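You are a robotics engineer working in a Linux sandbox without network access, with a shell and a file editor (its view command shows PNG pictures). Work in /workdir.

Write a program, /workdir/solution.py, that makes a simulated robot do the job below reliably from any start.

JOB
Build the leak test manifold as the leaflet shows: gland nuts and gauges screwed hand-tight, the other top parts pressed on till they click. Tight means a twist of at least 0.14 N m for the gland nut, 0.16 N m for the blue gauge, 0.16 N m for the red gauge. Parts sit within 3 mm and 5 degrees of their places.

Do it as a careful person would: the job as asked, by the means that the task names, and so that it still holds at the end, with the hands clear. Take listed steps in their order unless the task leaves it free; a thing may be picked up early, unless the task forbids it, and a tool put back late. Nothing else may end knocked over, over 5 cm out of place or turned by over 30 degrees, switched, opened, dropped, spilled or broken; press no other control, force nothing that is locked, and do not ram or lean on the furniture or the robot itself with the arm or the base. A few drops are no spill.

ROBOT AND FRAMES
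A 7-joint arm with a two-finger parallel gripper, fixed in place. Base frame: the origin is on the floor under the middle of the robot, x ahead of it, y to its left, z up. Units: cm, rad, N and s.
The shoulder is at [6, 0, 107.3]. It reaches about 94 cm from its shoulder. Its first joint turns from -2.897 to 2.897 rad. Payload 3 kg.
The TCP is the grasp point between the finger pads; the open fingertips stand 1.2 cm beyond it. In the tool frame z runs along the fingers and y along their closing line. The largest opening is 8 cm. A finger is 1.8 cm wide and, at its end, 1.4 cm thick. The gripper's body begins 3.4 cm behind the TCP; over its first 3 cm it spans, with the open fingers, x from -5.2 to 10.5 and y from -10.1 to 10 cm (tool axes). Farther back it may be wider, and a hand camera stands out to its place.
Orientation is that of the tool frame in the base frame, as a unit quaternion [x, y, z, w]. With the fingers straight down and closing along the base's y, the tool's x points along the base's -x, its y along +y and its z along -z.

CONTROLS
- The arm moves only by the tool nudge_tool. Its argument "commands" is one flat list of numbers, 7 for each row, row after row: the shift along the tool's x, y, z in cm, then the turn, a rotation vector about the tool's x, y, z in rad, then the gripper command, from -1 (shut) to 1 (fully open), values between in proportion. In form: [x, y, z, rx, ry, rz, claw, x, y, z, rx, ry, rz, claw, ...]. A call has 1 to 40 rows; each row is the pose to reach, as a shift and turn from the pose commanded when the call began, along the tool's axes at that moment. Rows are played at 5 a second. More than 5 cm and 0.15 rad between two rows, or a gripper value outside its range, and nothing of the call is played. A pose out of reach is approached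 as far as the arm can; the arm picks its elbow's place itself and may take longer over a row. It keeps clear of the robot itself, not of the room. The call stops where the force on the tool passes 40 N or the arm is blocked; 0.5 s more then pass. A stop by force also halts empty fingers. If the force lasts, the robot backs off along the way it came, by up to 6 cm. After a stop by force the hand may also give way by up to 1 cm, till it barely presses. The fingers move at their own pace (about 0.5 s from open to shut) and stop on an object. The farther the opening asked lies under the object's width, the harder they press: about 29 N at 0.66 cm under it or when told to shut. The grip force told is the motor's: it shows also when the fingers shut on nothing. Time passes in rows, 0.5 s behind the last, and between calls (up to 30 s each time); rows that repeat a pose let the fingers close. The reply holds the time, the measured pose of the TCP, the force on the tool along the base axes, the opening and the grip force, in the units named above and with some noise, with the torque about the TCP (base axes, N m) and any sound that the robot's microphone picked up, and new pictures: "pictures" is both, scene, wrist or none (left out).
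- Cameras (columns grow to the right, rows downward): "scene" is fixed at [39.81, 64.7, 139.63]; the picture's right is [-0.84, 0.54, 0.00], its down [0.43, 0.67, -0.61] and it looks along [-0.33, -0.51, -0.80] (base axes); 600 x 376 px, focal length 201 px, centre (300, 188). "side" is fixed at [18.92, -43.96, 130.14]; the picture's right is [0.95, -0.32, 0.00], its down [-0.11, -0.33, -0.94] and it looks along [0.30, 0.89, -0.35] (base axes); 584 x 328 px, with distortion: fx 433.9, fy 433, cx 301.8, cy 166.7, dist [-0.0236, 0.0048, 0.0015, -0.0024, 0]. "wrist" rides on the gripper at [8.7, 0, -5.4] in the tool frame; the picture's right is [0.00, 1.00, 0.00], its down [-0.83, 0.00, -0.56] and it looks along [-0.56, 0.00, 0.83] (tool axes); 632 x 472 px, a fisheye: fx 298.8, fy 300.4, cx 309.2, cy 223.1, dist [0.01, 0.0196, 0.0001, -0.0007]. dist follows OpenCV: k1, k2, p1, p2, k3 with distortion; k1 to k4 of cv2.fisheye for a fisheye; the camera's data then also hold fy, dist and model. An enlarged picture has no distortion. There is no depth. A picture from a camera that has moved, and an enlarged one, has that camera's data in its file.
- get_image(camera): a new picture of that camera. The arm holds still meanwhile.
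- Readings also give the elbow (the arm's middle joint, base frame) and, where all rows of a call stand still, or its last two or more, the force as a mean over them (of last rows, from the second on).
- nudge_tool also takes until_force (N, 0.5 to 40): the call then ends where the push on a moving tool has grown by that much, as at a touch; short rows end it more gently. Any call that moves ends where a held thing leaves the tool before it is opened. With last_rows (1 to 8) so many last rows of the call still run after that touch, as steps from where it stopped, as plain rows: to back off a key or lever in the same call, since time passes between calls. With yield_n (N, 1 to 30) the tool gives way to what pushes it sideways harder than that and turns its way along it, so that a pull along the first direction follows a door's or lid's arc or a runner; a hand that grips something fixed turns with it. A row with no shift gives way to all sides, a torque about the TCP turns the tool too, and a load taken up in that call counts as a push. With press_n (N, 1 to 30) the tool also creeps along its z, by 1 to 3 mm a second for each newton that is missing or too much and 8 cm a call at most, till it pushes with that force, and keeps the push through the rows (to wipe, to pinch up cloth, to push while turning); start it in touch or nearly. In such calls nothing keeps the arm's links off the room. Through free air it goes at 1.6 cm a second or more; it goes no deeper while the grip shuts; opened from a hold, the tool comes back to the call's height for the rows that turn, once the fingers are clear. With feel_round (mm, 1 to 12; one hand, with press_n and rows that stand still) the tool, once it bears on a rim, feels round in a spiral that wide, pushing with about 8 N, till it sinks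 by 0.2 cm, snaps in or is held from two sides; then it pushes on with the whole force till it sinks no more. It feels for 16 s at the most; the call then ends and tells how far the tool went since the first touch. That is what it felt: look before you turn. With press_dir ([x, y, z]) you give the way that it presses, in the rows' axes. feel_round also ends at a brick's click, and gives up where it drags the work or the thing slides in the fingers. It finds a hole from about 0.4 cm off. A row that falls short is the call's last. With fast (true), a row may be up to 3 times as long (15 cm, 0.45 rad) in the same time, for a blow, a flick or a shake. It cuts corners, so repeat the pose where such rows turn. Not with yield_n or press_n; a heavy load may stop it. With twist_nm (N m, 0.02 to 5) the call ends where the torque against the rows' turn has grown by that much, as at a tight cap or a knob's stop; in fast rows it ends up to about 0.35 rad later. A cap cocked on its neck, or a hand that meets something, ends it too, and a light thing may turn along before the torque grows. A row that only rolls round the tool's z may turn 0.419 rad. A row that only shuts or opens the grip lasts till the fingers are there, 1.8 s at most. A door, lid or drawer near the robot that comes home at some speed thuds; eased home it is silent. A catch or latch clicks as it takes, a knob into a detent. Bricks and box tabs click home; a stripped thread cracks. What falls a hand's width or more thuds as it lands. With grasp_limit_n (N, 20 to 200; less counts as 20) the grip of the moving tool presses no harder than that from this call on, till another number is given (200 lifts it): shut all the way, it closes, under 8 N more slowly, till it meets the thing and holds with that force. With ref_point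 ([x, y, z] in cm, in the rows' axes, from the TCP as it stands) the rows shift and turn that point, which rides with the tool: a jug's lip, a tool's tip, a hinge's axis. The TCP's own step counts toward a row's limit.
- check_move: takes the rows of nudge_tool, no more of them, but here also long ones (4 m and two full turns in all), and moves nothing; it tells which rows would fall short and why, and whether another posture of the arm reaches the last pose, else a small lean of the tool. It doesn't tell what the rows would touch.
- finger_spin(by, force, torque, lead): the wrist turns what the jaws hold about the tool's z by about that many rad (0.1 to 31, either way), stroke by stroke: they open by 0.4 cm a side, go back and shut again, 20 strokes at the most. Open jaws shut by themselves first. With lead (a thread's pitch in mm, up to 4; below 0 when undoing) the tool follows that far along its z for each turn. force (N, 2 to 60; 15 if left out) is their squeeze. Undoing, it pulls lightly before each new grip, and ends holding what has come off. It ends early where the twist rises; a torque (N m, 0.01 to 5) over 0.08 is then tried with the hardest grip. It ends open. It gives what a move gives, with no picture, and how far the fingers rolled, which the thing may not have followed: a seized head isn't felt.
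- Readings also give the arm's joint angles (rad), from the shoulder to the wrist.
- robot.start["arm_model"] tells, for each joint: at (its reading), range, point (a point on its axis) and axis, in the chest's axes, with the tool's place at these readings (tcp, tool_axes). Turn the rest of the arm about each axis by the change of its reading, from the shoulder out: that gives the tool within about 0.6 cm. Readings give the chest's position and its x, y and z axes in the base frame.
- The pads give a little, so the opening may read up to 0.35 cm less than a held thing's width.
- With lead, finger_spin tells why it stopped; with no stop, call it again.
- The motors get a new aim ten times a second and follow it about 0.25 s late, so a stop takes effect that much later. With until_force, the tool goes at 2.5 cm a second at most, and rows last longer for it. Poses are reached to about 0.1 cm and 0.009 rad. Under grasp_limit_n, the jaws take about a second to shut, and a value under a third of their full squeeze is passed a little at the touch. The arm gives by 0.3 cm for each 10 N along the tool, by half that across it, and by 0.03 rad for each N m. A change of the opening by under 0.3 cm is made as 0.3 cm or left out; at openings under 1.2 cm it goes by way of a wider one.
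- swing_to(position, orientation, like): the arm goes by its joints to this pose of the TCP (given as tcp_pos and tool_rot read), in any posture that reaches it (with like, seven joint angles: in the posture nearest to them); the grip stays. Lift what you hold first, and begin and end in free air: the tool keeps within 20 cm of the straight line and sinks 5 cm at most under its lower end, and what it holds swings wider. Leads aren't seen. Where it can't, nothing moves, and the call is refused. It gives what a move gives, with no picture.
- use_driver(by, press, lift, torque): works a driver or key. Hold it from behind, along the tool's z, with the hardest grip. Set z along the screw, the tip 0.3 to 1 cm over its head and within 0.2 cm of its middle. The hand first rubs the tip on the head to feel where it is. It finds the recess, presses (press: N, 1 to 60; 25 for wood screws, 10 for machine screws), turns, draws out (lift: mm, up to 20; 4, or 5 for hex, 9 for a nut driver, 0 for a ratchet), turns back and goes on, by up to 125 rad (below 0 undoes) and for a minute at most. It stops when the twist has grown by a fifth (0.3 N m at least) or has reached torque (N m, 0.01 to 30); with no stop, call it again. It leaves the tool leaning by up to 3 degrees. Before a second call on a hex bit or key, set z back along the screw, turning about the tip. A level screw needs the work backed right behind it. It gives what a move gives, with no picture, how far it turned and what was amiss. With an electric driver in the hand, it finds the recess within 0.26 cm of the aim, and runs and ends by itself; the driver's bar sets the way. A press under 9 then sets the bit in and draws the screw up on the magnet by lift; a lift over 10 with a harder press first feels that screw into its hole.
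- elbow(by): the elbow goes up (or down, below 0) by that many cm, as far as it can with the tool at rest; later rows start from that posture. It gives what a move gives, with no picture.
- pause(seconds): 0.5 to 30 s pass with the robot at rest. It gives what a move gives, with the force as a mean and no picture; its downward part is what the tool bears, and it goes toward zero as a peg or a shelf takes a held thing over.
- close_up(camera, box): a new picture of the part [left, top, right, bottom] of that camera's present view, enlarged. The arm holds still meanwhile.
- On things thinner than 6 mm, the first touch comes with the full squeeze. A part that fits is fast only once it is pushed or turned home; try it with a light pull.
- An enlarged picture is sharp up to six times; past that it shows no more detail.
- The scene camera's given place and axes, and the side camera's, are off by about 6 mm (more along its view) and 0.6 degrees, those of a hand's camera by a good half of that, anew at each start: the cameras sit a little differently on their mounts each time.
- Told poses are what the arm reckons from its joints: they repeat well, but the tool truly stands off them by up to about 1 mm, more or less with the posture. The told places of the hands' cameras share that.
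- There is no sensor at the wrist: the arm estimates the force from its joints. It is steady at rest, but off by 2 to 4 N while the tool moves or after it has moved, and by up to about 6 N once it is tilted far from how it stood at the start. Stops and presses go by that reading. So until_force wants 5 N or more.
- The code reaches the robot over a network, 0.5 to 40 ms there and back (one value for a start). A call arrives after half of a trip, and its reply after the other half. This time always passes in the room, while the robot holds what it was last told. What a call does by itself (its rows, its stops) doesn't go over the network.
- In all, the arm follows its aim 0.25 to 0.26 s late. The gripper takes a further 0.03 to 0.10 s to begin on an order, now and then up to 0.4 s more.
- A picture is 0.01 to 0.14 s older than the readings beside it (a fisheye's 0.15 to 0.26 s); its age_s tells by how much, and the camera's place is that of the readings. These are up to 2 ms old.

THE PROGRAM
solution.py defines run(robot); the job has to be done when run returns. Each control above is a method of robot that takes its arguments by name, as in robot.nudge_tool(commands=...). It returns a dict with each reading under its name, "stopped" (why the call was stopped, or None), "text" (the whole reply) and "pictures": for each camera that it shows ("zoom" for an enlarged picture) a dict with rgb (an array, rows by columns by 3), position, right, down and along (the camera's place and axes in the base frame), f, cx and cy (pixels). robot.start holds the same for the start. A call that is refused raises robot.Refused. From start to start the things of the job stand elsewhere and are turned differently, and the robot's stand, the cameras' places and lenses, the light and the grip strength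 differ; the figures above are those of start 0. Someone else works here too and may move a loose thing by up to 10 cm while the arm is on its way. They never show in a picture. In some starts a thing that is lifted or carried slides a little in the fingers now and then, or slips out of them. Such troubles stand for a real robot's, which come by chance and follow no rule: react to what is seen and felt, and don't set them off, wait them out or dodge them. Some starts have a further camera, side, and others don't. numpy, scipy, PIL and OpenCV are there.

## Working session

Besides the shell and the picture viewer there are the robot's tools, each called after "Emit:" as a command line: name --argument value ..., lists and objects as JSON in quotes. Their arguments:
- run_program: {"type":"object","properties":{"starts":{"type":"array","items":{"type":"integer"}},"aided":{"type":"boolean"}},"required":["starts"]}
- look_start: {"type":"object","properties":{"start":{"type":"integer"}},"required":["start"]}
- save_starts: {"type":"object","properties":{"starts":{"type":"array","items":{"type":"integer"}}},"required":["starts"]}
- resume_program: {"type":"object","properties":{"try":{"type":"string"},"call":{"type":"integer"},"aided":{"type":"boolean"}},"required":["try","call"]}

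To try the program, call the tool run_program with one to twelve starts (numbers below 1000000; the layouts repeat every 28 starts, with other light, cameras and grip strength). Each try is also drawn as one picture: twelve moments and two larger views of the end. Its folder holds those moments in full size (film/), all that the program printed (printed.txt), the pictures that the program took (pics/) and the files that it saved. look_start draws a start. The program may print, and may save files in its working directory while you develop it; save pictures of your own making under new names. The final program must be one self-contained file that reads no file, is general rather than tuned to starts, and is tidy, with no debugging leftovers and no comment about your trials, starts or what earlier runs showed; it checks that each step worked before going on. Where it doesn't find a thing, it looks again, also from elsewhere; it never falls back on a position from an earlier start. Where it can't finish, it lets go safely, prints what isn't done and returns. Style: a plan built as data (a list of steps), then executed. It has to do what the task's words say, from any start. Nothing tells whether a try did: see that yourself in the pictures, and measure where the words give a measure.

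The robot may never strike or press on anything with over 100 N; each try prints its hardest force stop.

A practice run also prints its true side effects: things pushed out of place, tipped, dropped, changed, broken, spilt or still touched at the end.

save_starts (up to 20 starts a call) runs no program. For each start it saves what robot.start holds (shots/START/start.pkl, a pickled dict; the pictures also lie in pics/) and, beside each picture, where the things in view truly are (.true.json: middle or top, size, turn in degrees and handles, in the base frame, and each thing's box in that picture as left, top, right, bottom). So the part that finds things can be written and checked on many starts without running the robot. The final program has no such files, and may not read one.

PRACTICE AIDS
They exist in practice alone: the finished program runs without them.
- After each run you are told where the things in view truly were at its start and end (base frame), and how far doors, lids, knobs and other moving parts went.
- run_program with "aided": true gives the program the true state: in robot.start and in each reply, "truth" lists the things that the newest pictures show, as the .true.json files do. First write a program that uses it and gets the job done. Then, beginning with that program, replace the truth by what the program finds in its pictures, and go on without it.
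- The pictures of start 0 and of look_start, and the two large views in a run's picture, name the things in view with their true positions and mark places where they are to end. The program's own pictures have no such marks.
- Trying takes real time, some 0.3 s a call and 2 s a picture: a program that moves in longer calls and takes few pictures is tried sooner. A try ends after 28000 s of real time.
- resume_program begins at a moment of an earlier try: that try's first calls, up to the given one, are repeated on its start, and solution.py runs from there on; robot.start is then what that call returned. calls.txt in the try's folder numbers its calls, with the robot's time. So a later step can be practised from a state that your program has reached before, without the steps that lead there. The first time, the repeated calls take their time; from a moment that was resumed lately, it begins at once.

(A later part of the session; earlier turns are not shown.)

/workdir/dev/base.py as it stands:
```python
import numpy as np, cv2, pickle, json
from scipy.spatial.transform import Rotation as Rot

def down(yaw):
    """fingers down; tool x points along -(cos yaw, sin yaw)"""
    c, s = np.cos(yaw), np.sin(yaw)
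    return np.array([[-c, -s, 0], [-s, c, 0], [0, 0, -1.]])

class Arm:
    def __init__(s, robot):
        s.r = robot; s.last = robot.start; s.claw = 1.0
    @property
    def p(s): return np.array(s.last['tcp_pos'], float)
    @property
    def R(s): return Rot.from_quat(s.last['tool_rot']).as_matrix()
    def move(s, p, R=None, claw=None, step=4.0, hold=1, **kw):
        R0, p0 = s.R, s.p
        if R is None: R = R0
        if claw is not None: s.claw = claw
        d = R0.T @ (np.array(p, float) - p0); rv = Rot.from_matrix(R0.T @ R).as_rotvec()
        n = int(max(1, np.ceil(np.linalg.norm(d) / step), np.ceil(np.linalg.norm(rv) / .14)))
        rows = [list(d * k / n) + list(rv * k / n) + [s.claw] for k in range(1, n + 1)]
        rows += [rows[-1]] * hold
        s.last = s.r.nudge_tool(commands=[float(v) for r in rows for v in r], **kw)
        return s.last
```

```bash
cd /workdir; ls runs/005_start0/pics/*.png; python3 -c "
import cv2, numpy as np, glob
f=sorted(glob.glob('runs/005_start0/pics/*zoom.png'))
im=[cv2.imread(x) for x in f]
print([i.shape for i in im])
cv2.imwrite('pics/m.png', np.hstack(im[:2]))
p=[cv2.rotate(i,cv2.ROTATE_180) for i in im[2:]][::-1]
for k in range(3):
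    cv2.imwrite(f'pics/leaf{k}.png', np.vstack([np.hstack(p[4*k:4*k+2]),np.hstack(p[4*k+2:4*k+4])]))
"
```

```text
runs/005_start0/pics/000_scene.png
runs/005_start0/pics/000_side.png
runs/005_start0/pics/000_wrist.png
runs/005_start0/pics/003_zoom.png
runs/005_start0/pics/004_zoom.png
runs/005_start0/pics/007_wrist.png
runs/005_start0/pics/008_zoom.png
runs/005_start0/pics/009_zoom.png
runs/005_start0/pics/010_zoom.png
runs/005_start0/pics/011_zoom.png
runs/005_start0/pics/012_zoom.png
runs/005_start0/pics/013_zoom.png
runs/005_start0/pics/014_zoom.png
runs/005_start0/pics/015_zoom.png
runs/005_start0/pics/016_zoom.png
runs/005_start0/pics/017_zoom.png
runs/005_start0/pics/018_zoom.png
runs/005_start0/pics/019_zoom.png
[(632, 632, 3), (632, 632, 3), (632, 632, 3), (632, 632, 3), (632, 632, 3), (632, 632, 3), (632, 632, 3), (632, 632, 3), (632, 632, 3), (632, 632, 3), (632, 632, 3), (632, 632, 3), (632, 632, 3), (632, 632, 3)]
```

View /workdir/pics/leaf0.png

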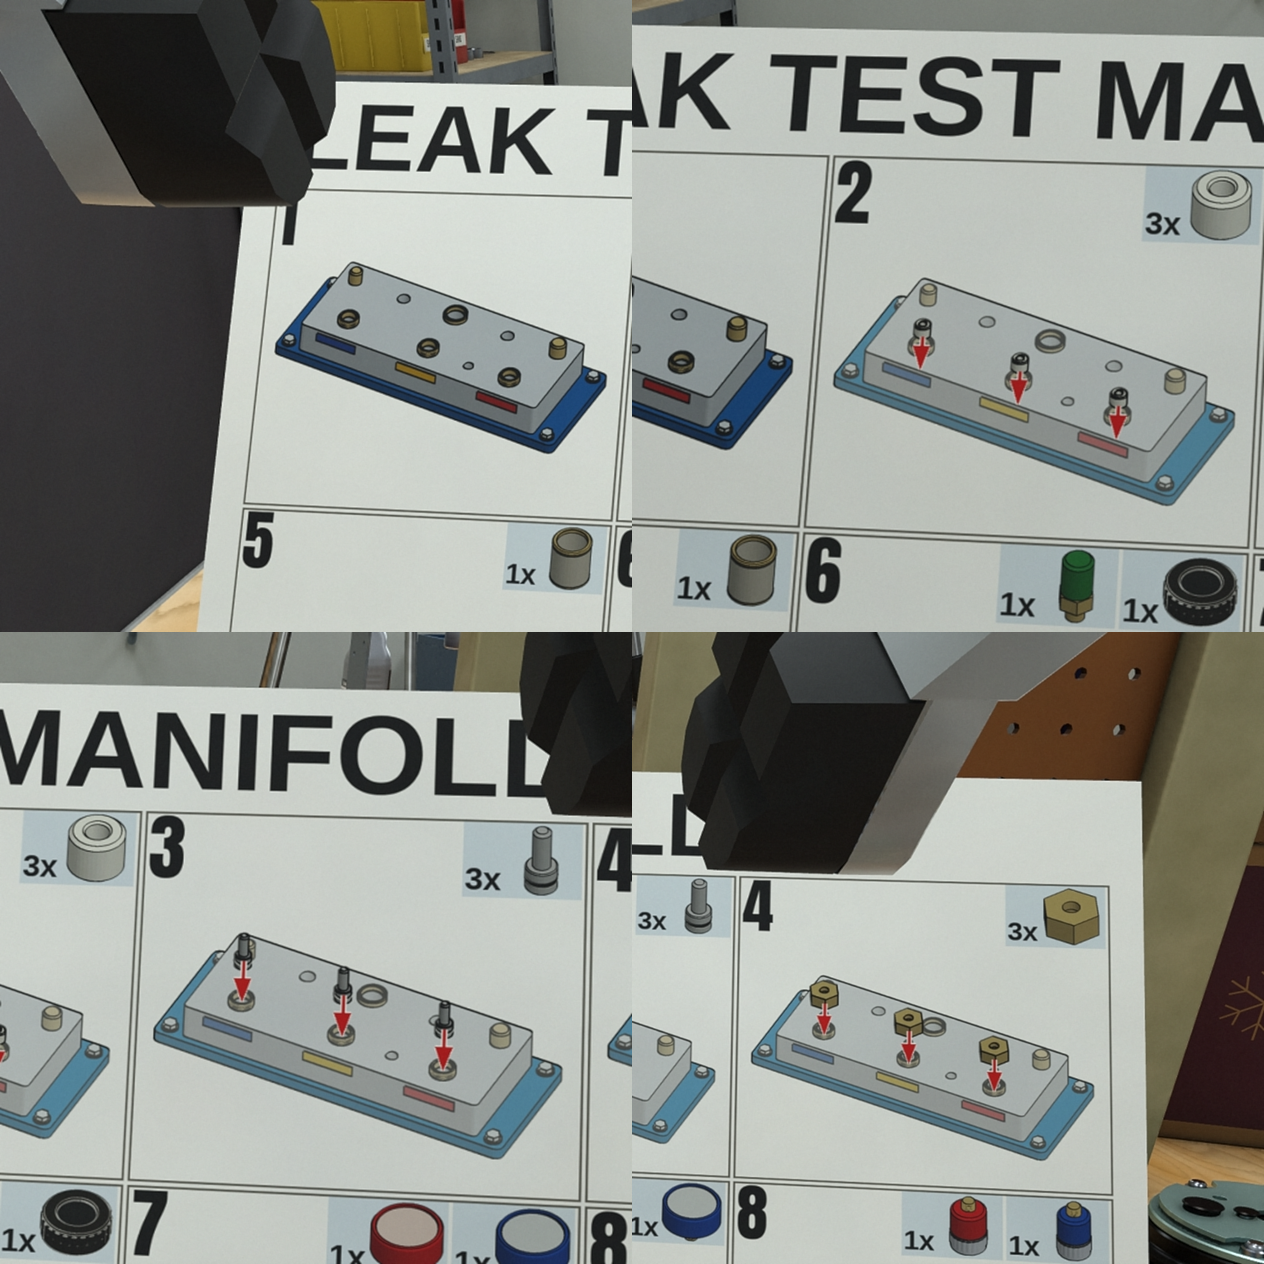

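View /workdir/pics/leaf1.png

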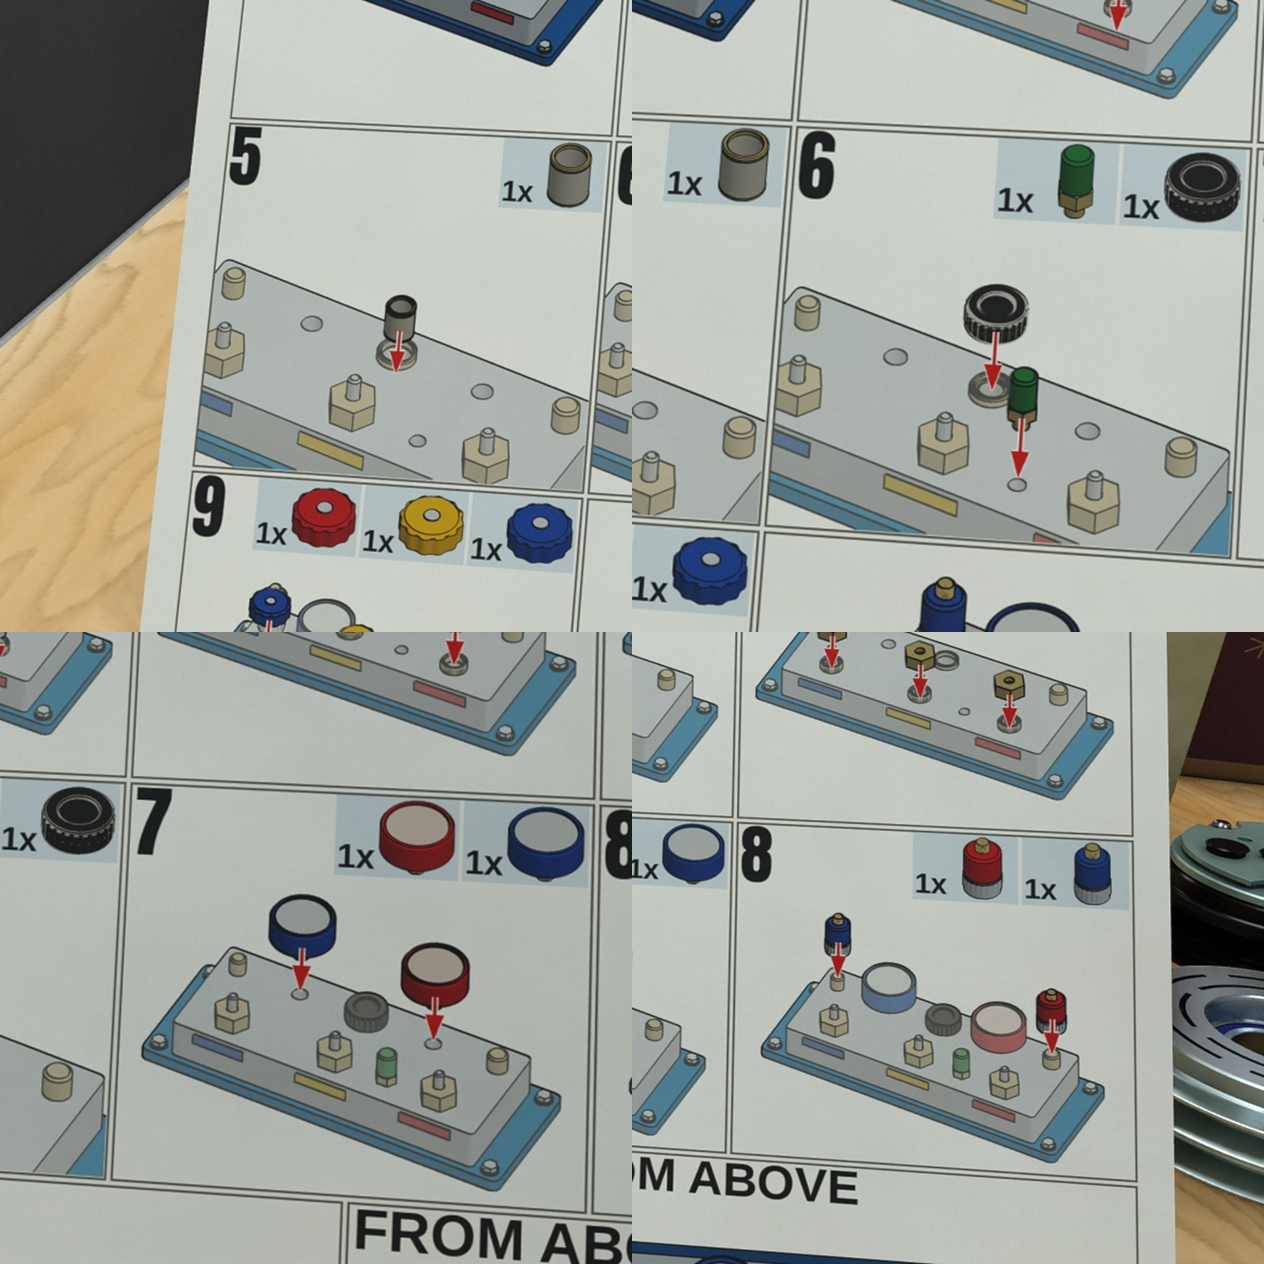

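View /workdir/pics/leaf2.png

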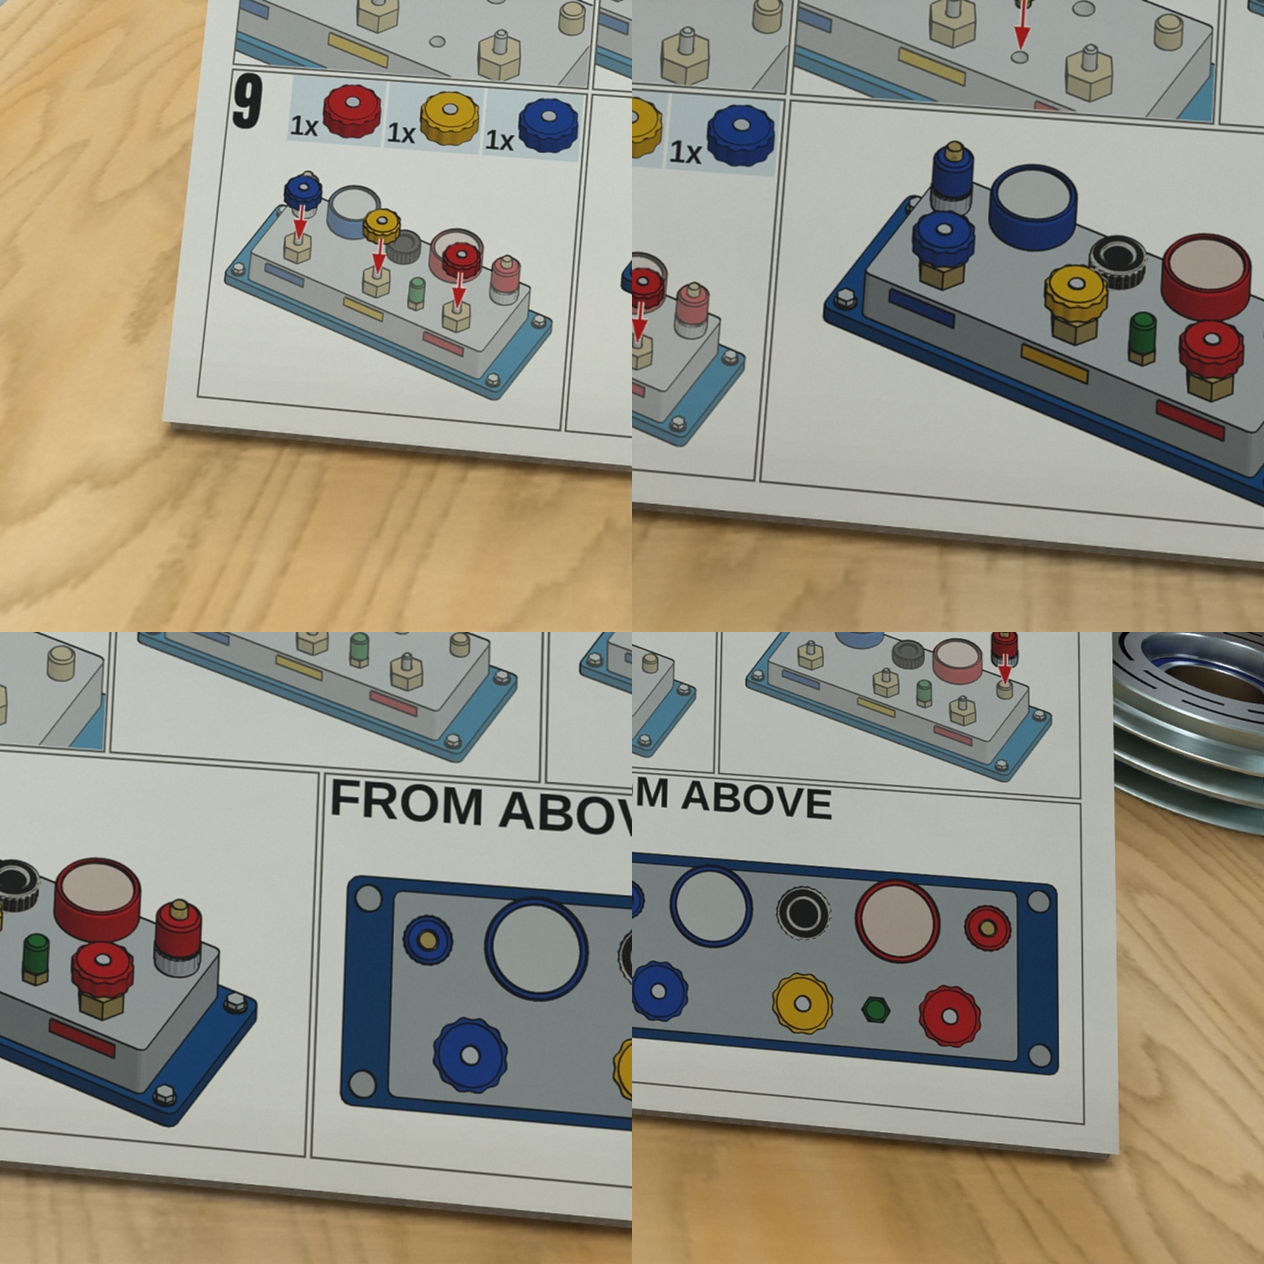

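View /workdir/pics/m.png

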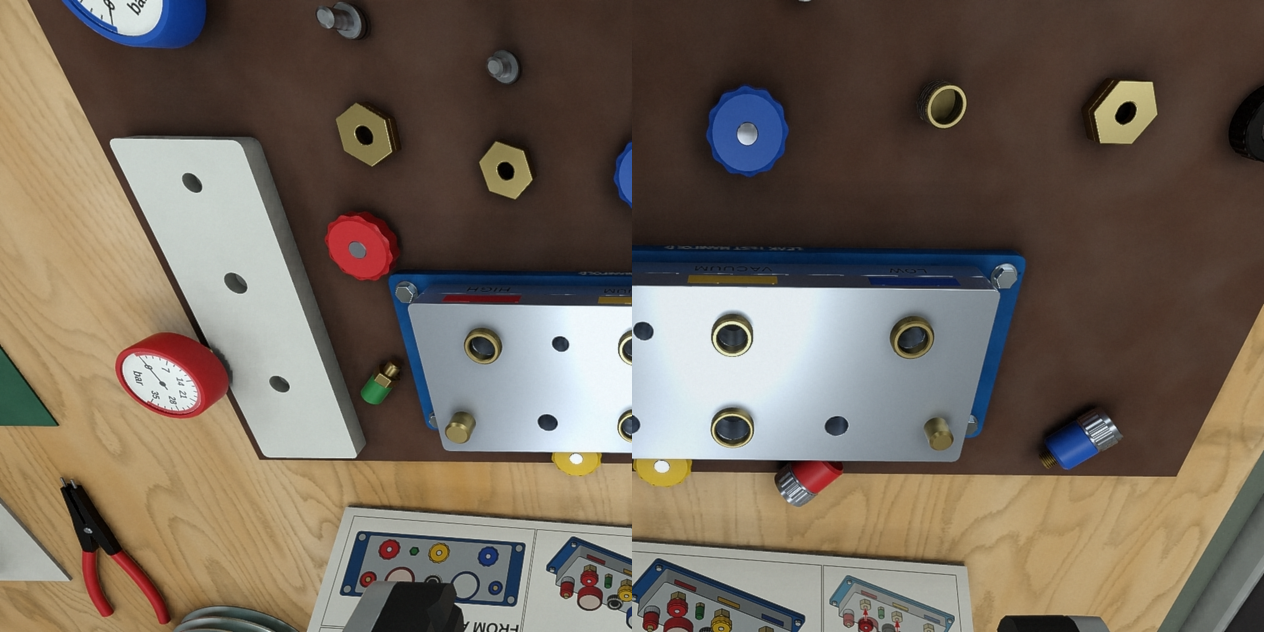

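```bash
cd /workdir; cat > ov.py <<'E'
import pickle, json, numpy as np, glob, collections
st=collections.defaultdict(list)
for s in range(28):
    th=json.load(open(f'shots/{s}/pics/000_scene.true.json'))['things']
    print(s, '; '.join(f"{t['name']} t{t['tilt']} z{t['foot_top_z']}" for t in th if (t['tilt']!=0 and not ('coupler' in t['name'] or 'vent' in t['name'])) or ('gauge' in t['name'] and t['foot_top_z'][0]!=84.2)))
    for t in th: st[t['name']].append((t['tilt'],tuple(t['size']),tuple(t['foot_top_z'])))
for k,v in st.items(): print(k, collections.Counter(v))
E
python3 ov.py
```

```text
0 
1 gauze strainer t10 z[83.9, 86.5]
2 
3 
4 
5 valve spindle t98 z[83.4, 85.8]; red gauge t0 z[84.9, 89.2]
6 red gauge t46 z[82.0, 90.1]
7 
8 valve spindle t98 z[83.6, 85.7]; blue gauge t90 z[83.6, 89.5]; red gauge t46 z[82.0, 90.1]
9 red gauge t90 z[83.6, 89.5]
10 valve spindle t98 z[83.6, 85.7]
11 gland nut t8 z[83.9, 85.9]
12 blue gauge t0 z[84.9, 89.2]
13 blue gauge t47 z[81.8, 89.9]
14 red gauge t90 z[83.9, 89.3]
15 
16 gauze strainer t9 z[83.9, 86.5]
17 blue gauge t90 z[83.1, 90.1]
18 valve seat t17 z[83.9, 85.6]; red gauge t0 z[84.9, 89.2]
19 
20 gland nut t7 z[84.0, 85.8]; red gauge t46 z[81.9, 90.2]
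21 red gauge t46 z[81.9, 90.2]
22 red gauge t46 z[82.4, 89.7]
23 red gauge t0 z[84.0, 88.3]
24 blue gauge t46 z[82.0, 90.1]; red gauge t46 z[81.8, 89.9]
25 
26 
27 
valve seat Counter({(0, (1.4, 1.4, 1.2), (84.2, 85.4)): 76, (17, (1.4, 1.4, 1.2), (83.9, 85.6)): 1})
valve spindle Counter({(0, (1.4, 1.4, 3.4), (84.2, 87.6)): 81, (98, (1.4, 1.4, 3.4), (83.6, 85.7)): 2, (98, (1.4, 1.4, 3.4), (83.4, 85.8)): 1})
gauze strainer Counter({(0, (1.8, 1.8, 2.2), (84.2, 86.4)): 26, (10, (1.8, 1.8, 2.2), (83.9, 86.5)): 1, (9, (1.8, 1.8, 2.2), (83.9, 86.5)): 1})
gland nut Counter({(0, (3.0, 2.6, 1.4), (84.2, 85.6)): 82, (8, (3.0, 2.6, 1.4), (83.9, 85.9)): 1, (7, (3.0, 2.6, 1.4), (84.0, 85.8)): 1})
sight ring Counter({(0, (3.3, 3.3, 1.4), (84.2, 85.6)): 28})
safety vent Counter({(90, (1.7, 1.5, 3.7), (84.2, 85.7)): 23, (93, (1.7, 1.5, 3.7), (84.0, 86.1)): 1, (92, (1.7, 1.5, 3.7), (84.0, 86.0)): 1, (90, (1.7, 1.5, 3.7), (83.8, 86.1)): 1, (90, (1.7, 1.5, 3.7), (83.6, 85.9)): 1})
blue gauge Counter({(0, (5.2, 5.2, 4.4), (84.2, 88.5)): 22, (0, (5.2, 5.2, 4.4), (84.2, 88.6)): 1, (90, (5.2, 5.2, 4.4), (83.6, 89.5)): 1, (0, (5.2, 5.2, 4.4), (84.9, 89.2)): 1, (47, (5.2, 5.2, 4.4), (81.8, 89.9)): 1, (90, (5.2, 5.2, 4.4), (83.1, 90.1)): 1, (46, (5.2, 5.2, 4.4), (82.0, 90.1)): 1})
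red gauge Counter({(0, (5.2, 5.2, 4.4), (84.2, 88.5)): 16, (0, (5.2, 5.2, 4.4), (84.9, 89.2)): 2, (46, (5.2, 5.2, 4.4), (82.0, 90.1)): 2, (46, (5.2, 5.2, 4.4), (81.9, 90.2)): 2, (0, (5.2, 5.2, 4.4), (84.2, 88.6)): 1, (90, (5.2, 5.2, 4.4), (83.6, 89.5)): 1, (90, (5.2, 5.2, 4.4), (83.9, 89.3)): 1, (46, (5.2, 5.2, 4.4), (82.4, 89.7)): 1, (0, (5.2, 5.2, 4.4), (84.0, 88.3)): 1, (46, (5.2, 5.2, 4.4), (81.8, 89.9)): 1})
blue coupler Counter({(90, (2.4, 2.4, 4.6), (84.2, 86.6)): 25, (85, (2.4, 2.4, 4.6), (84.0, 86.8)): 2, (90, (2.4, 2.4, 4.6), (84.0, 86.8)): 1})
red coupler Counter({(90, (2.7, 2.7, 4.6), (84.2, 86.9)): 26, (90, (2.7, 2.7, 4.6), (83.7, 87.4)): 1, (90, (2.7, 2.7, 4.6), (83.9, 87.1)): 1})
blue handwheel Counter({(0, (3.5, 3.5, 2.0), (84.2, 86.2)): 8})
```

```bash
cd /workdir; python3 -c "
import cv2, numpy as np, pickle, json
ims=[]
for s in range(28):
    d=pickle.load(open(f'shots/{s}/start.pkl','rb'))
    p=d['pictures']['scene']; im=p['rgb'][...,::-1]
    th=json.load(open(f'shots/{s}/pics/000_scene.true.json'))['things']
    c=np.array([t['centre'] for t in th]).mean(0)
    ang=np.arctan2(c[1],c[0]); ex=np.array([np.sin(ang),-np.cos(ang),0]); ey=-np.array([np.cos(ang),np.sin(ang),0])
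    u,v=np.meshgrid(np.linspace(-50,50,320),np.linspace(-42,28,224))
    P=c*[1,1,0]+[0,0,85]+u[...,None]*ex+v[...,None]*ey-p['position']
    z=P@p['along']; x=P@p['right']/z*p['f']+p['cx']; y=P@p['down']/z*p['f']+p['cy']
    o=cv2.remap(np.ascontiguousarray(im),x.astype('f4'),y.astype('f4'),cv2.INTER_CUBIC)
    cv2.putText(o,str(s),(3,18),0,.6,(0,255,255),2); ims.append(o)
cv2.imwrite('pics/m.png',np.vstack([np.hstack(ims[k*4:k*4+4]) for k in range(7)]))
"
```

```text
(no output)
```

View /workdir/pics/m.png

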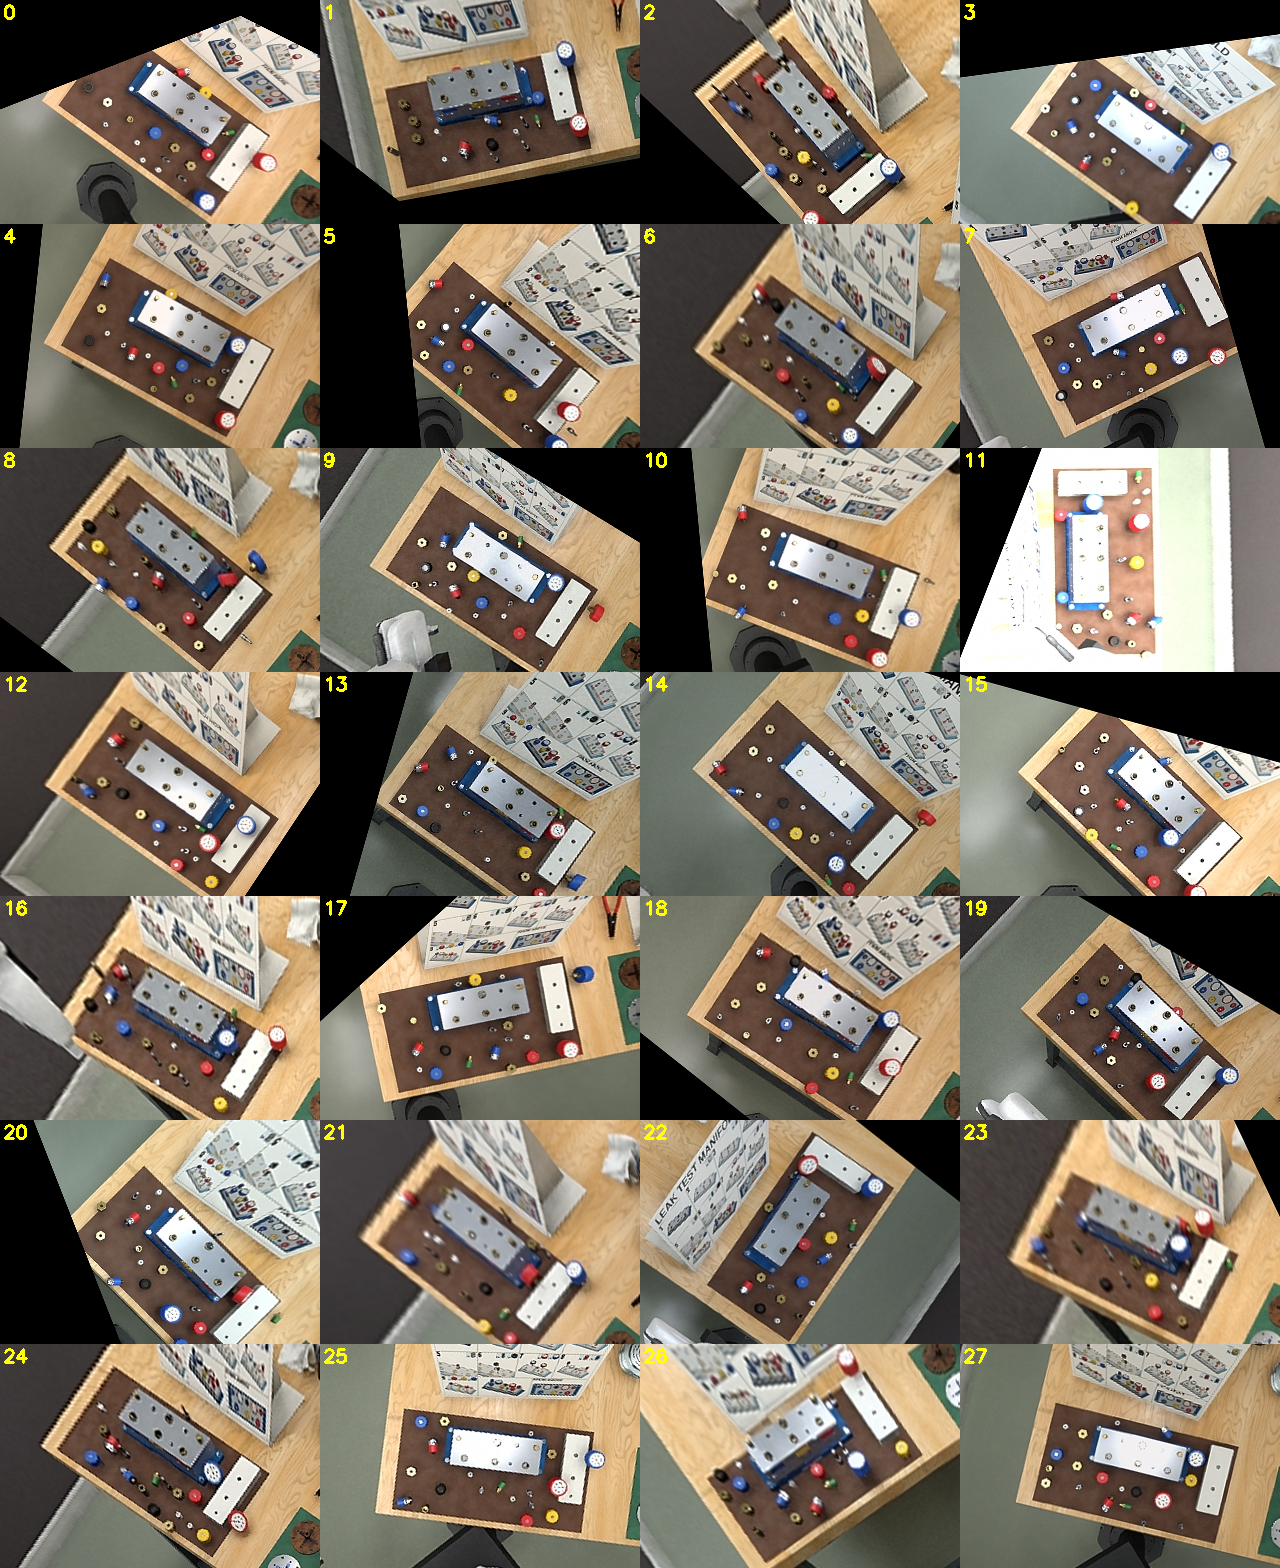

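```bash
cd /workdir
cat dev/base.py > solution.py; cat >> solution.py <<'E'

def proj(c, P):
    d = np.array(P) - c['position']; z = d @ c['along']
    return np.array([d @ c['right'] / z * c['f'] + c['cx'], d @ c['down'] / z * c['f'] + c['cy']])
def zoom(robot, cam, P, half):
    c = robot.start['pictures'][cam]; u = proj(c, P)
    return robot.close_up(camera=cam, box=[int(u[0]-half), int(u[1]-half), int(u[0]+half), int(u[1]+half)])
def run(robot):
    a = Arm(robot)
    c = robot.start['pictures']['side']
    P = np.array([42, 15, 112.])
    v = P - c['position']; v /= np.linalg.norm(v)
    x = np.cross(v, [0,0,-1.]); x /= np.linalg.norm(x); z = np.cross(x, v)
    R = np.c_[x, v, z]; print(R)
    a.move([30,30,119], down(0))
    a.move(P, R, hold=3)
    out = []
    out.append((a.last, zoom(robot, 'side', P - 8*z, 125)))
    out.append((a.last, zoom(robot, 'side', P - 2*z, 50)))
    R2 = R @ Rot.from_rotvec([0,0,-np.pi/2]).as_matrix()
    a.move(P, R2, hold=3)
    out.append((a.last, zoom(robot, 'side', P - 8*z, 125)))
    out.append((a.last, zoom(robot, 'side', P - 1*z, 50)))
    a.move(P, R2, claw=-0.6, hold=6)
    out.append((a.last, zoom(robot, 'side', P - 1*z, 40)))
    out.append((a.last, robot.close_up(camera='wrist', box=[250,280,370,400])))
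    pickle.dump(out, open('hand.pkl','wb'))
E
```

```text
(no output)
```

Emit:
run_program --starts '[0]'

```text
start 0: the program crashed; ended at 4 s after 3 calls; force stops 0; side effects: none; picture: runs/006_start0/film.png
truly, at the start (base frame, cm): valve seat middle [39.3, 29.7, 84.8], turned -33.0 degrees; valve spindle middle [41.4, 23.0, 85.9], turned -52.0 degrees; valve seat middle [42.2, 40.1, 84.8], turned 101.0 degrees; valve spindle middle [43.2, 30.3, 85.9], turned -176.0 degrees; valve seat middle [38.9, 35.5, 84.8], turned -112.0 degrees; valve spindle middle [41.0, 51.4, 85.9], turned 91.0 degrees; gauze strainer middle [46.7, 46.5, 85.3], turned 13.0 degrees; gland nut middle [47.8, 29.8, 84.9], turned -47.0 degrees; gland nut middle [47.0, 55.0, 84.9], turned -91.0 degrees; gland nut middle [46.2, 22.5, 84.9], turned -120.0 degrees; sight ring middle [47.3, 62.5, 84.9], turned -175.0 degrees; safety vent middle [61.3, 19.2, 84.9], turned 47.0 degrees; blue gauge middle [40.0, 14.7, 86.4], turned 130.0 degrees; red gauge middle [59.8, 7.2, 86.4], turned -16.0 degrees; blue coupler middle [65.4, 58.5, 85.4], turned -47.0 degrees; red coupler middle [67.7, 42.2, 85.6], turned 48.0 degrees
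truly, at the end (base frame, cm): valve seat middle [39.3, 29.7, 84.8], turned -33.0 degrees; valve spindle middle [41.4, 23.0, 85.9], turned -52.0 degrees; valve seat middle [42.2, 40.1, 84.8], turned 101.0 degrees; valve spindle middle [43.2, 30.3, 85.9], turned -176.0 degrees; valve seat middle [38.9, 35.5, 84.8], turned -112.0 degrees; valve spindle middle [41.0, 51.4, 85.9], turned 91.0 degrees; gauze strainer middle [46.7, 46.5, 85.3], turned 13.0 degrees; gland nut middle [47.8, 29.8, 84.9], turned -47.0 degrees; gland nut middle [47.0, 55.0, 84.9], turned -91.0 degrees; gland nut middle [46.2, 22.5, 84.9], turned -120.0 degrees; sight ring middle [47.3, 62.5, 84.9], turned -175.0 degrees; safety vent middle [61.3, 19.2, 84.9], turned 47.0 degrees; blue gauge middle [40.0, 14.7, 86.4], turned 130.0 degrees; red gauge middle [59.8, 7.2, 86.4], turned -16.0 degrees; blue coupler middle [65.4, 58.5, 85.4], turned -47.0 degrees; red coupler middle [67.7, 42.2, 85.6], turned 48.0 degrees
[[-0.93119617  0.35042062 -0.10039467]
 [ 0.36451845  0.89518196 -0.25646748]
 [ 0.         -0.27541724 -0.96132478]]
Traceback (most recent call last):
  File "solution.py", line 43, in run
    out.append((a.last, zoom(robot, 'side', P - 8*z, 125)))
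                        ~~~~^^^^^^^^^^^^^^^^^^^^^^^^^^^^^
  File "solution.py", line 32, in zoom
    return robot.close_up(camera=cam, box=[int(u[0]-half), int(u[1]-half), int(u[0]+half), int(u[1]+half)])
           ~~~~~~~~~~~~~~^^^^^^^^^^^^^^^^^^^^^^^^^^^^^^^^^^^^^^^^^^^^^^^^^^^^^^^^^^^^^^^^^^^^^^^^^^^^^^^^^^
Refused: -46 is not a number from 0 to 328
```

```bash
cd /workdir; sed -i 's/P = np.array(\[42, 15, 112.\])/P = np.array([42, 12, 100.])/; s/box=\[int(u\[0\]-half), int(u\[1\]-half), int(u\[0\]+half), int(u\[1\]+half)\]/box=[int(u[0]-half), max(0,int(u[1]-half)), int(u[0]+half), min(328,int(u[1]+half))]/' solution.py
```

```text
(no output)
```

Emit:
run_program --starts '[0]'

```text
start 0: the program ran to its end; ended at 10 s after 10 calls; force stops 0; side effects: none; picture: runs/007_start0/film.png
truly, at the start (base frame, cm): valve seat middle [39.3, 29.7, 84.8], turned -33.0 degrees; valve spindle middle [41.4, 23.0, 85.9], turned -52.0 degrees; valve seat middle [42.2, 40.1, 84.8], turned 101.0 degrees; valve spindle middle [43.2, 30.3, 85.9], turned -176.0 degrees; valve seat middle [38.9, 35.5, 84.8], turned -112.0 degrees; valve spindle middle [41.0, 51.4, 85.9], turned 91.0 degrees; gauze strainer middle [46.7, 46.5, 85.3], turned 13.0 degrees; gland nut middle [47.8, 29.8, 84.9], turned -47.0 degrees; gland nut middle [47.0, 55.0, 84.9], turned -91.0 degrees; gland nut middle [46.2, 22.5, 84.9], turned -120.0 degrees; sight ring middle [47.3, 62.5, 84.9], turned -175.0 degrees; safety vent middle [61.3, 19.2, 84.9], turned 47.0 degrees; blue gauge middle [40.0, 14.7, 86.4], turned 130.0 degrees; red gauge middle [59.8, 7.2, 86.4], turned -16.0 degrees; blue coupler middle [65.4, 58.5, 85.4], turned -47.0 degrees; red coupler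 middle [67.7, 42.2, 85.6], turned 48.0 degrees
truly, at the end (base frame, cm): valve seat middle [39.3, 29.7, 84.8], turned -33.0 degrees; valve spindle middle [41.4, 23.0, 85.9], turned -52.0 degrees; valve seat middle [42.2, 40.1, 84.8], turned 101.0 degrees; valve spindle middle [43.2, 30.3, 85.9], turned -176.0 degrees; valve seat middle [38.9, 35.5, 84.8], turned -112.0 degrees; valve spindle middle [41.0, 51.4, 85.9], turned 91.0 degrees; gauze strainer middle [46.7, 46.5, 85.3], turned 13.0 degrees; gland nut middle [47.8, 29.8, 84.9], turned -47.0 degrees; gland nut middle [47.0, 55.0, 84.9], turned -91.0 degrees; gland nut middle [46.2, 22.5, 84.9], turned -120.0 degrees; sight ring middle [47.3, 62.5, 84.9], turned -175.0 degrees; safety vent middle [61.3, 19.2, 84.9], turned 47.0 degrees; blue gauge middle [40.0, 14.7, 86.4], turned 130.0 degrees; red gauge middle [59.8, 7.2, 86.4], turned -16.0 degrees; blue coupler middle [65.4, 58.5, 85.4], turned -47.0 degrees; red coupler middle [67.7, 42.2, 85.6], turned 48.0 degrees
[[-0.92445898  0.34131305 -0.16994409]
 [ 0.38128151  0.82755104 -0.41204816]
 [ 0.         -0.44571816 -0.89517335]]
```

```bash
cd /workdir; ls runs/007_start0 . ; cat > dev/hand.py <<'E'
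import pickle, cv2, numpy as np, glob
from scipy.spatial.transform import Rotation as Rot
out=pickle.load(open(glob.glob('runs/007_start0/**/hand.pkl',recursive=True)[0],'rb'))
ims=[]
for k,(st,r) in enumerate(out):
    c=r['pictures']['zoom']; R=Rot.from_quat(st['tool_rot']).as_matrix(); p=np.array(st['tcp_pos'])
    if k==5: ims.append(cv2.resize(c['rgb'][...,::-1],(600,600))); continue
    ax=R[:,0] if k<2 else R[:,1]
    h=[15,6,15,6,5][k]; z0=[-10,-2,-10,-2,-1][k]; x0=[2,2,0,0,0][k]
    u,v=np.meshgrid(np.linspace(-h,h,600)+x0,np.linspace(-h,h,600)+z0)
    P=p+u[...,None]*ax+v[...,None]*R[:,2]-c['position']
    z=P@c['along']; x=P@c['right']/z*c['f']+c['cx']; y=P@c['down']/z*c['f']+c['cy']
    o=cv2.remap(np.ascontiguousarray(c['rgb'][...,::-1]),x.astype('f4'),y.astype('f4'),cv2.INTER_CUBIC)
    st_=5 if h>10 else 1
    for g in range(-30,30,st_):
        a=int((g-x0+h)/(2*h)*599); b=int((g-z0+h)/(2*h)*599)
        cv2.line(o,(a,0),(a,599),(0,255,0) if g else (0,0,255),1); cv2.line(o,(0,b),(599,b),(0,255,0) if g else (0,0,255),1)
        cv2.putText(o,str(g),(a+2,12),0,.4,(0,0,255)); cv2.putText(o,str(g),(2,b-2),0,.4,(0,0,255))
    ims.append(o); print(st['width'])
cv2.imwrite('pics/m.png',np.vstack([np.hstack(ims[0:3]),np.hstack(ims[3:6])]))
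E
python3 dev/hand.py
```

```text
.:
dev
ov.py
pics
runs
shots
solution.py
start0

runs/007_start0:
calls.txt
film
film.png
hand.pkl
pics
printed.txt
solution.py
8.0
8.0
8.0
8.0
1.64
```

View /workdir/pics/m.png

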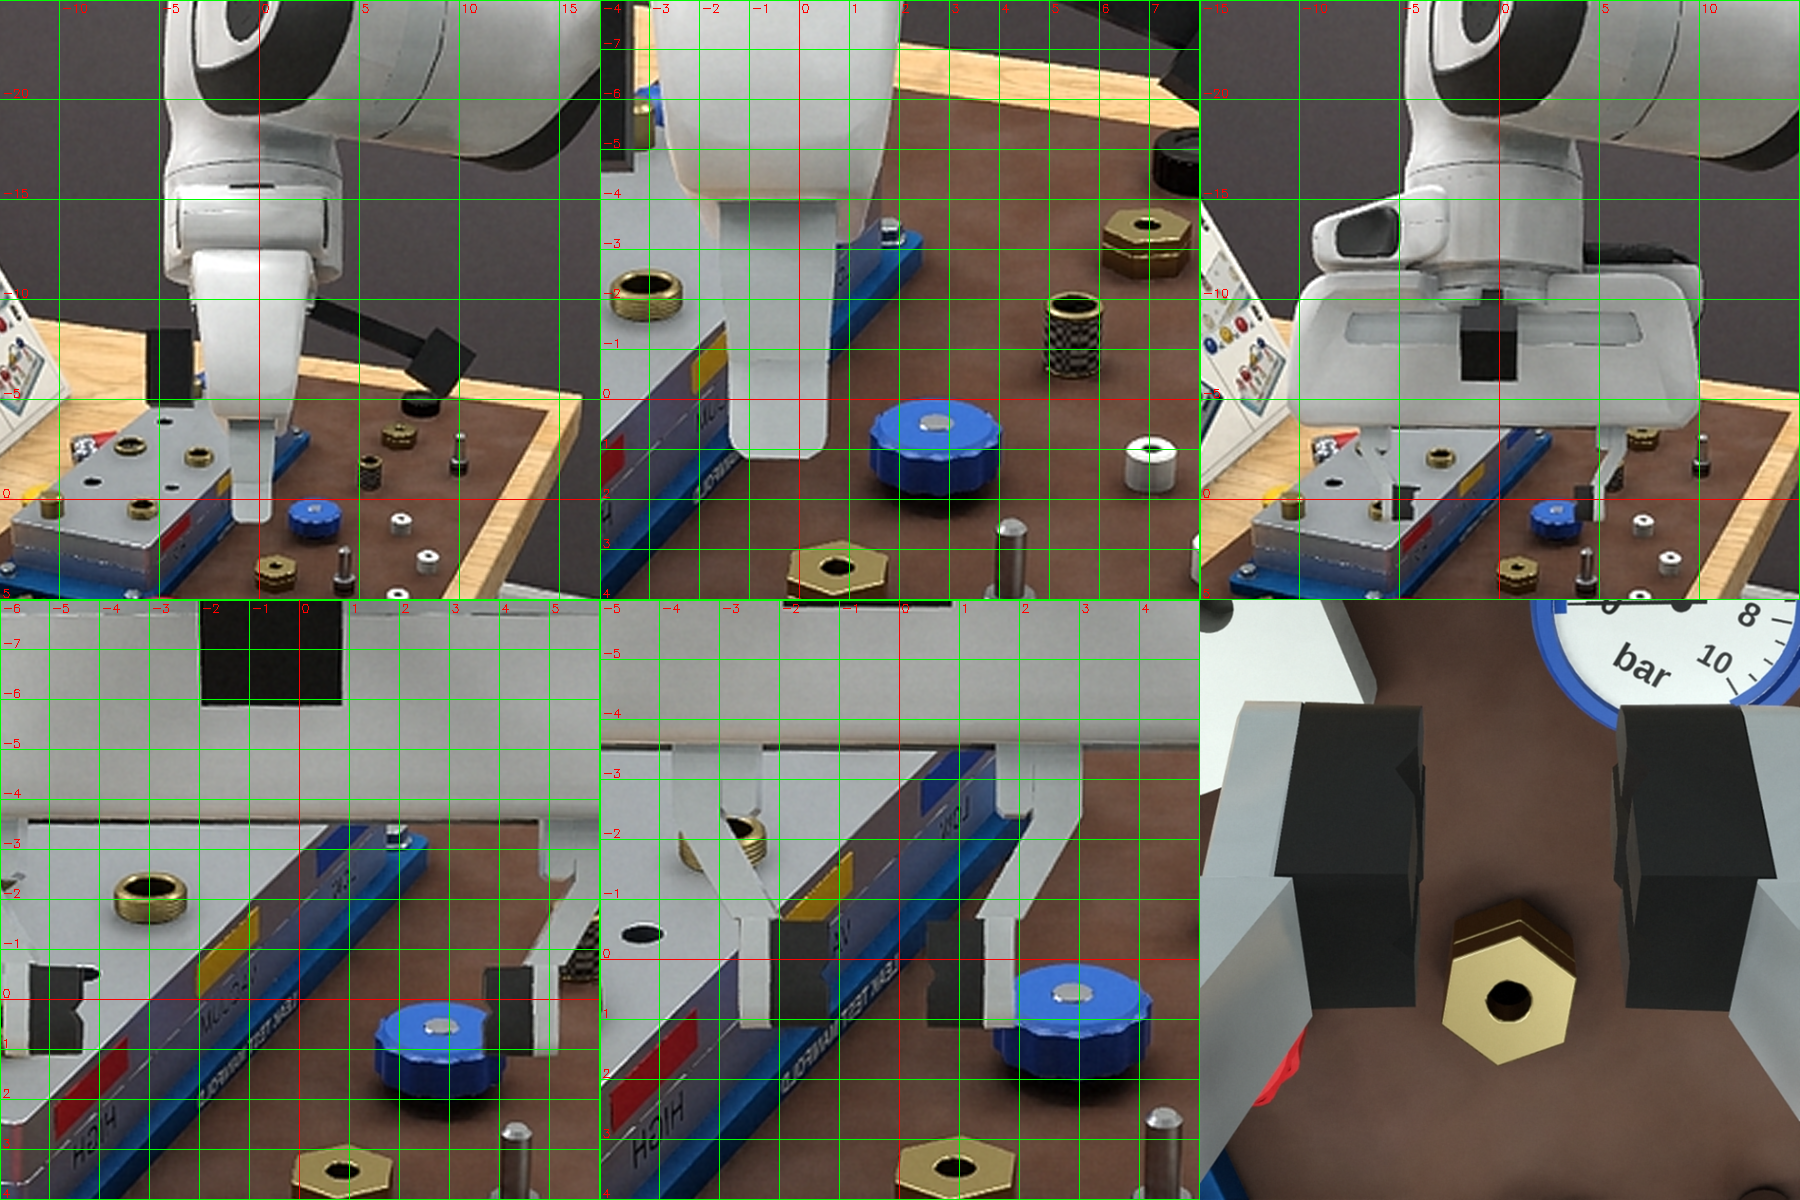

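```bash
cd /workdir
cat > ov.py <<'E'
import json, numpy as np
for s in range(28):
    th=json.load(open(f'shots/{s}/pics/000_scene.true.json'))['things']
    d=sorted([(round(float(np.hypot(t['centre'][0]-6,t['centre'][1])),1),t['name'],t['tilt']) for t in th])
    print(s, d[0][0], [x for x in d[-6:] if x[0]>74] or d[-1][0])
E
python3 ov.py
```

```text
0 37.0 [(74.8, 'red coupler', 90), (74.9, 'sight ring', 0), (83.4, 'blue coupler', 90)]
1 36.0 70.5
2 23.9 [(75.1, 'valve seat', 0), (78.2, 'sight ring', 0)]
3 27.3 [(75.7, 'valve seat', 0)]
4 45.7 [(80.2, 'gland nut', 0), (88.6, 'blue coupler', 90)]
5 39.2 [(74.3, 'gland nut', 0), (76.3, 'valve seat', 0), (77.6, 'gauze strainer', 0), (79.9, 'valve seat', 0), (85.3, 'red coupler', 90)]
6 41.5 [(75.2, 'gland nut', 0), (75.9, 'gland nut', 0), (76.8, 'blue coupler', 90), (81.2, 'valve seat', 0), (84.2, 'sight ring', 0), (87.9, 'red coupler', 90)]
7 42.4 72.6
8 39.9 [(76.5, 'valve seat', 0), (81.7, 'sight ring', 0), (84.2, 'gland nut', 0)]
9 37.2 [(74.6, 'gland nut', 0), (75.3, 'blue coupler', 90), (76.5, 'gland nut', 0)]
10 35.6 [(78.9, 'red coupler', 90)]
11 29.0 [(76.9, 'blue gauge', 0), (77.3, 'valve seat', 0), (80.7, 'valve seat', 0), (85.1, 'safety vent', 90)]
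12 47.5 [(75.4, 'valve spindle', 0), (82.3, 'red coupler', 90), (87.1, 'gland nut', 0)]
13 39.5 [(75.2, 'gland nut', 0), (75.9, 'red coupler', 90), (78.1, 'valve seat', 0), (78.6, 'blue coupler', 90)]
14 35.4 [(78.8, 'gland nut', 0)]
15 41.1 [(77.6, 'blue coupler', 90), (77.6, 'gland nut', 0), (81.2, 'valve spindle', 0), (83.6, 'gauze strainer', 0), (85.0, 'gland nut', 0)]
16 50.5 [(74.7, 'safety vent', 90), (78.8, 'sight ring', 0), (79.6, 'blue coupler', 90), (80.6, 'valve spindle', 0), (85.4, 'red coupler', 90), (88.0, 'gauze strainer', 9)]
17 45.8 [(74.3, 'valve seat', 0), (79.1, 'blue gauge', 90)]
18 34.1 [(77.6, 'sight ring', 0), (81.0, 'red coupler', 90)]
19 49.2 [(74.4, 'valve spindle', 0), (75.0, 'valve seat', 0), (82.9, 'gland nut', 0), (83.1, 'sight ring', 0), (84.4, 'gauze strainer', 0), (86.7, 'valve seat', 0)]
20 46.5 [(76.1, 'red coupler', 90), (78.9, 'valve seat', 0), (82.2, 'gland nut', 7), (82.8, 'valve spindle', 0), (83.3, 'valve seat', 0)]
21 46.0 [(75.9, 'valve spindle', 0), (77.9, 'blue coupler', 90), (84.6, 'red coupler', 90), (84.9, 'gland nut', 0)]
22 38.9 [(74.3, 'gland nut', 0), (80.9, 'blue gauge', 0), (83.4, 'valve spindle', 0), (86.6, 'red gauge', 46)]
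23 50.5 [(77.5, 'blue handwheel', 0), (79.1, 'red coupler', 90), (79.8, 'red gauge', 0), (80.0, 'blue coupler', 90), (81.8, 'gland nut', 0), (89.7, 'valve seat', 0)]
24 38.5 [(78.9, 'valve seat', 0)]
25 35.7 63.8
26 42.5 [(81.8, 'valve spindle', 0), (91.2, 'red gauge', 0)]
27 34.8 68.3
```

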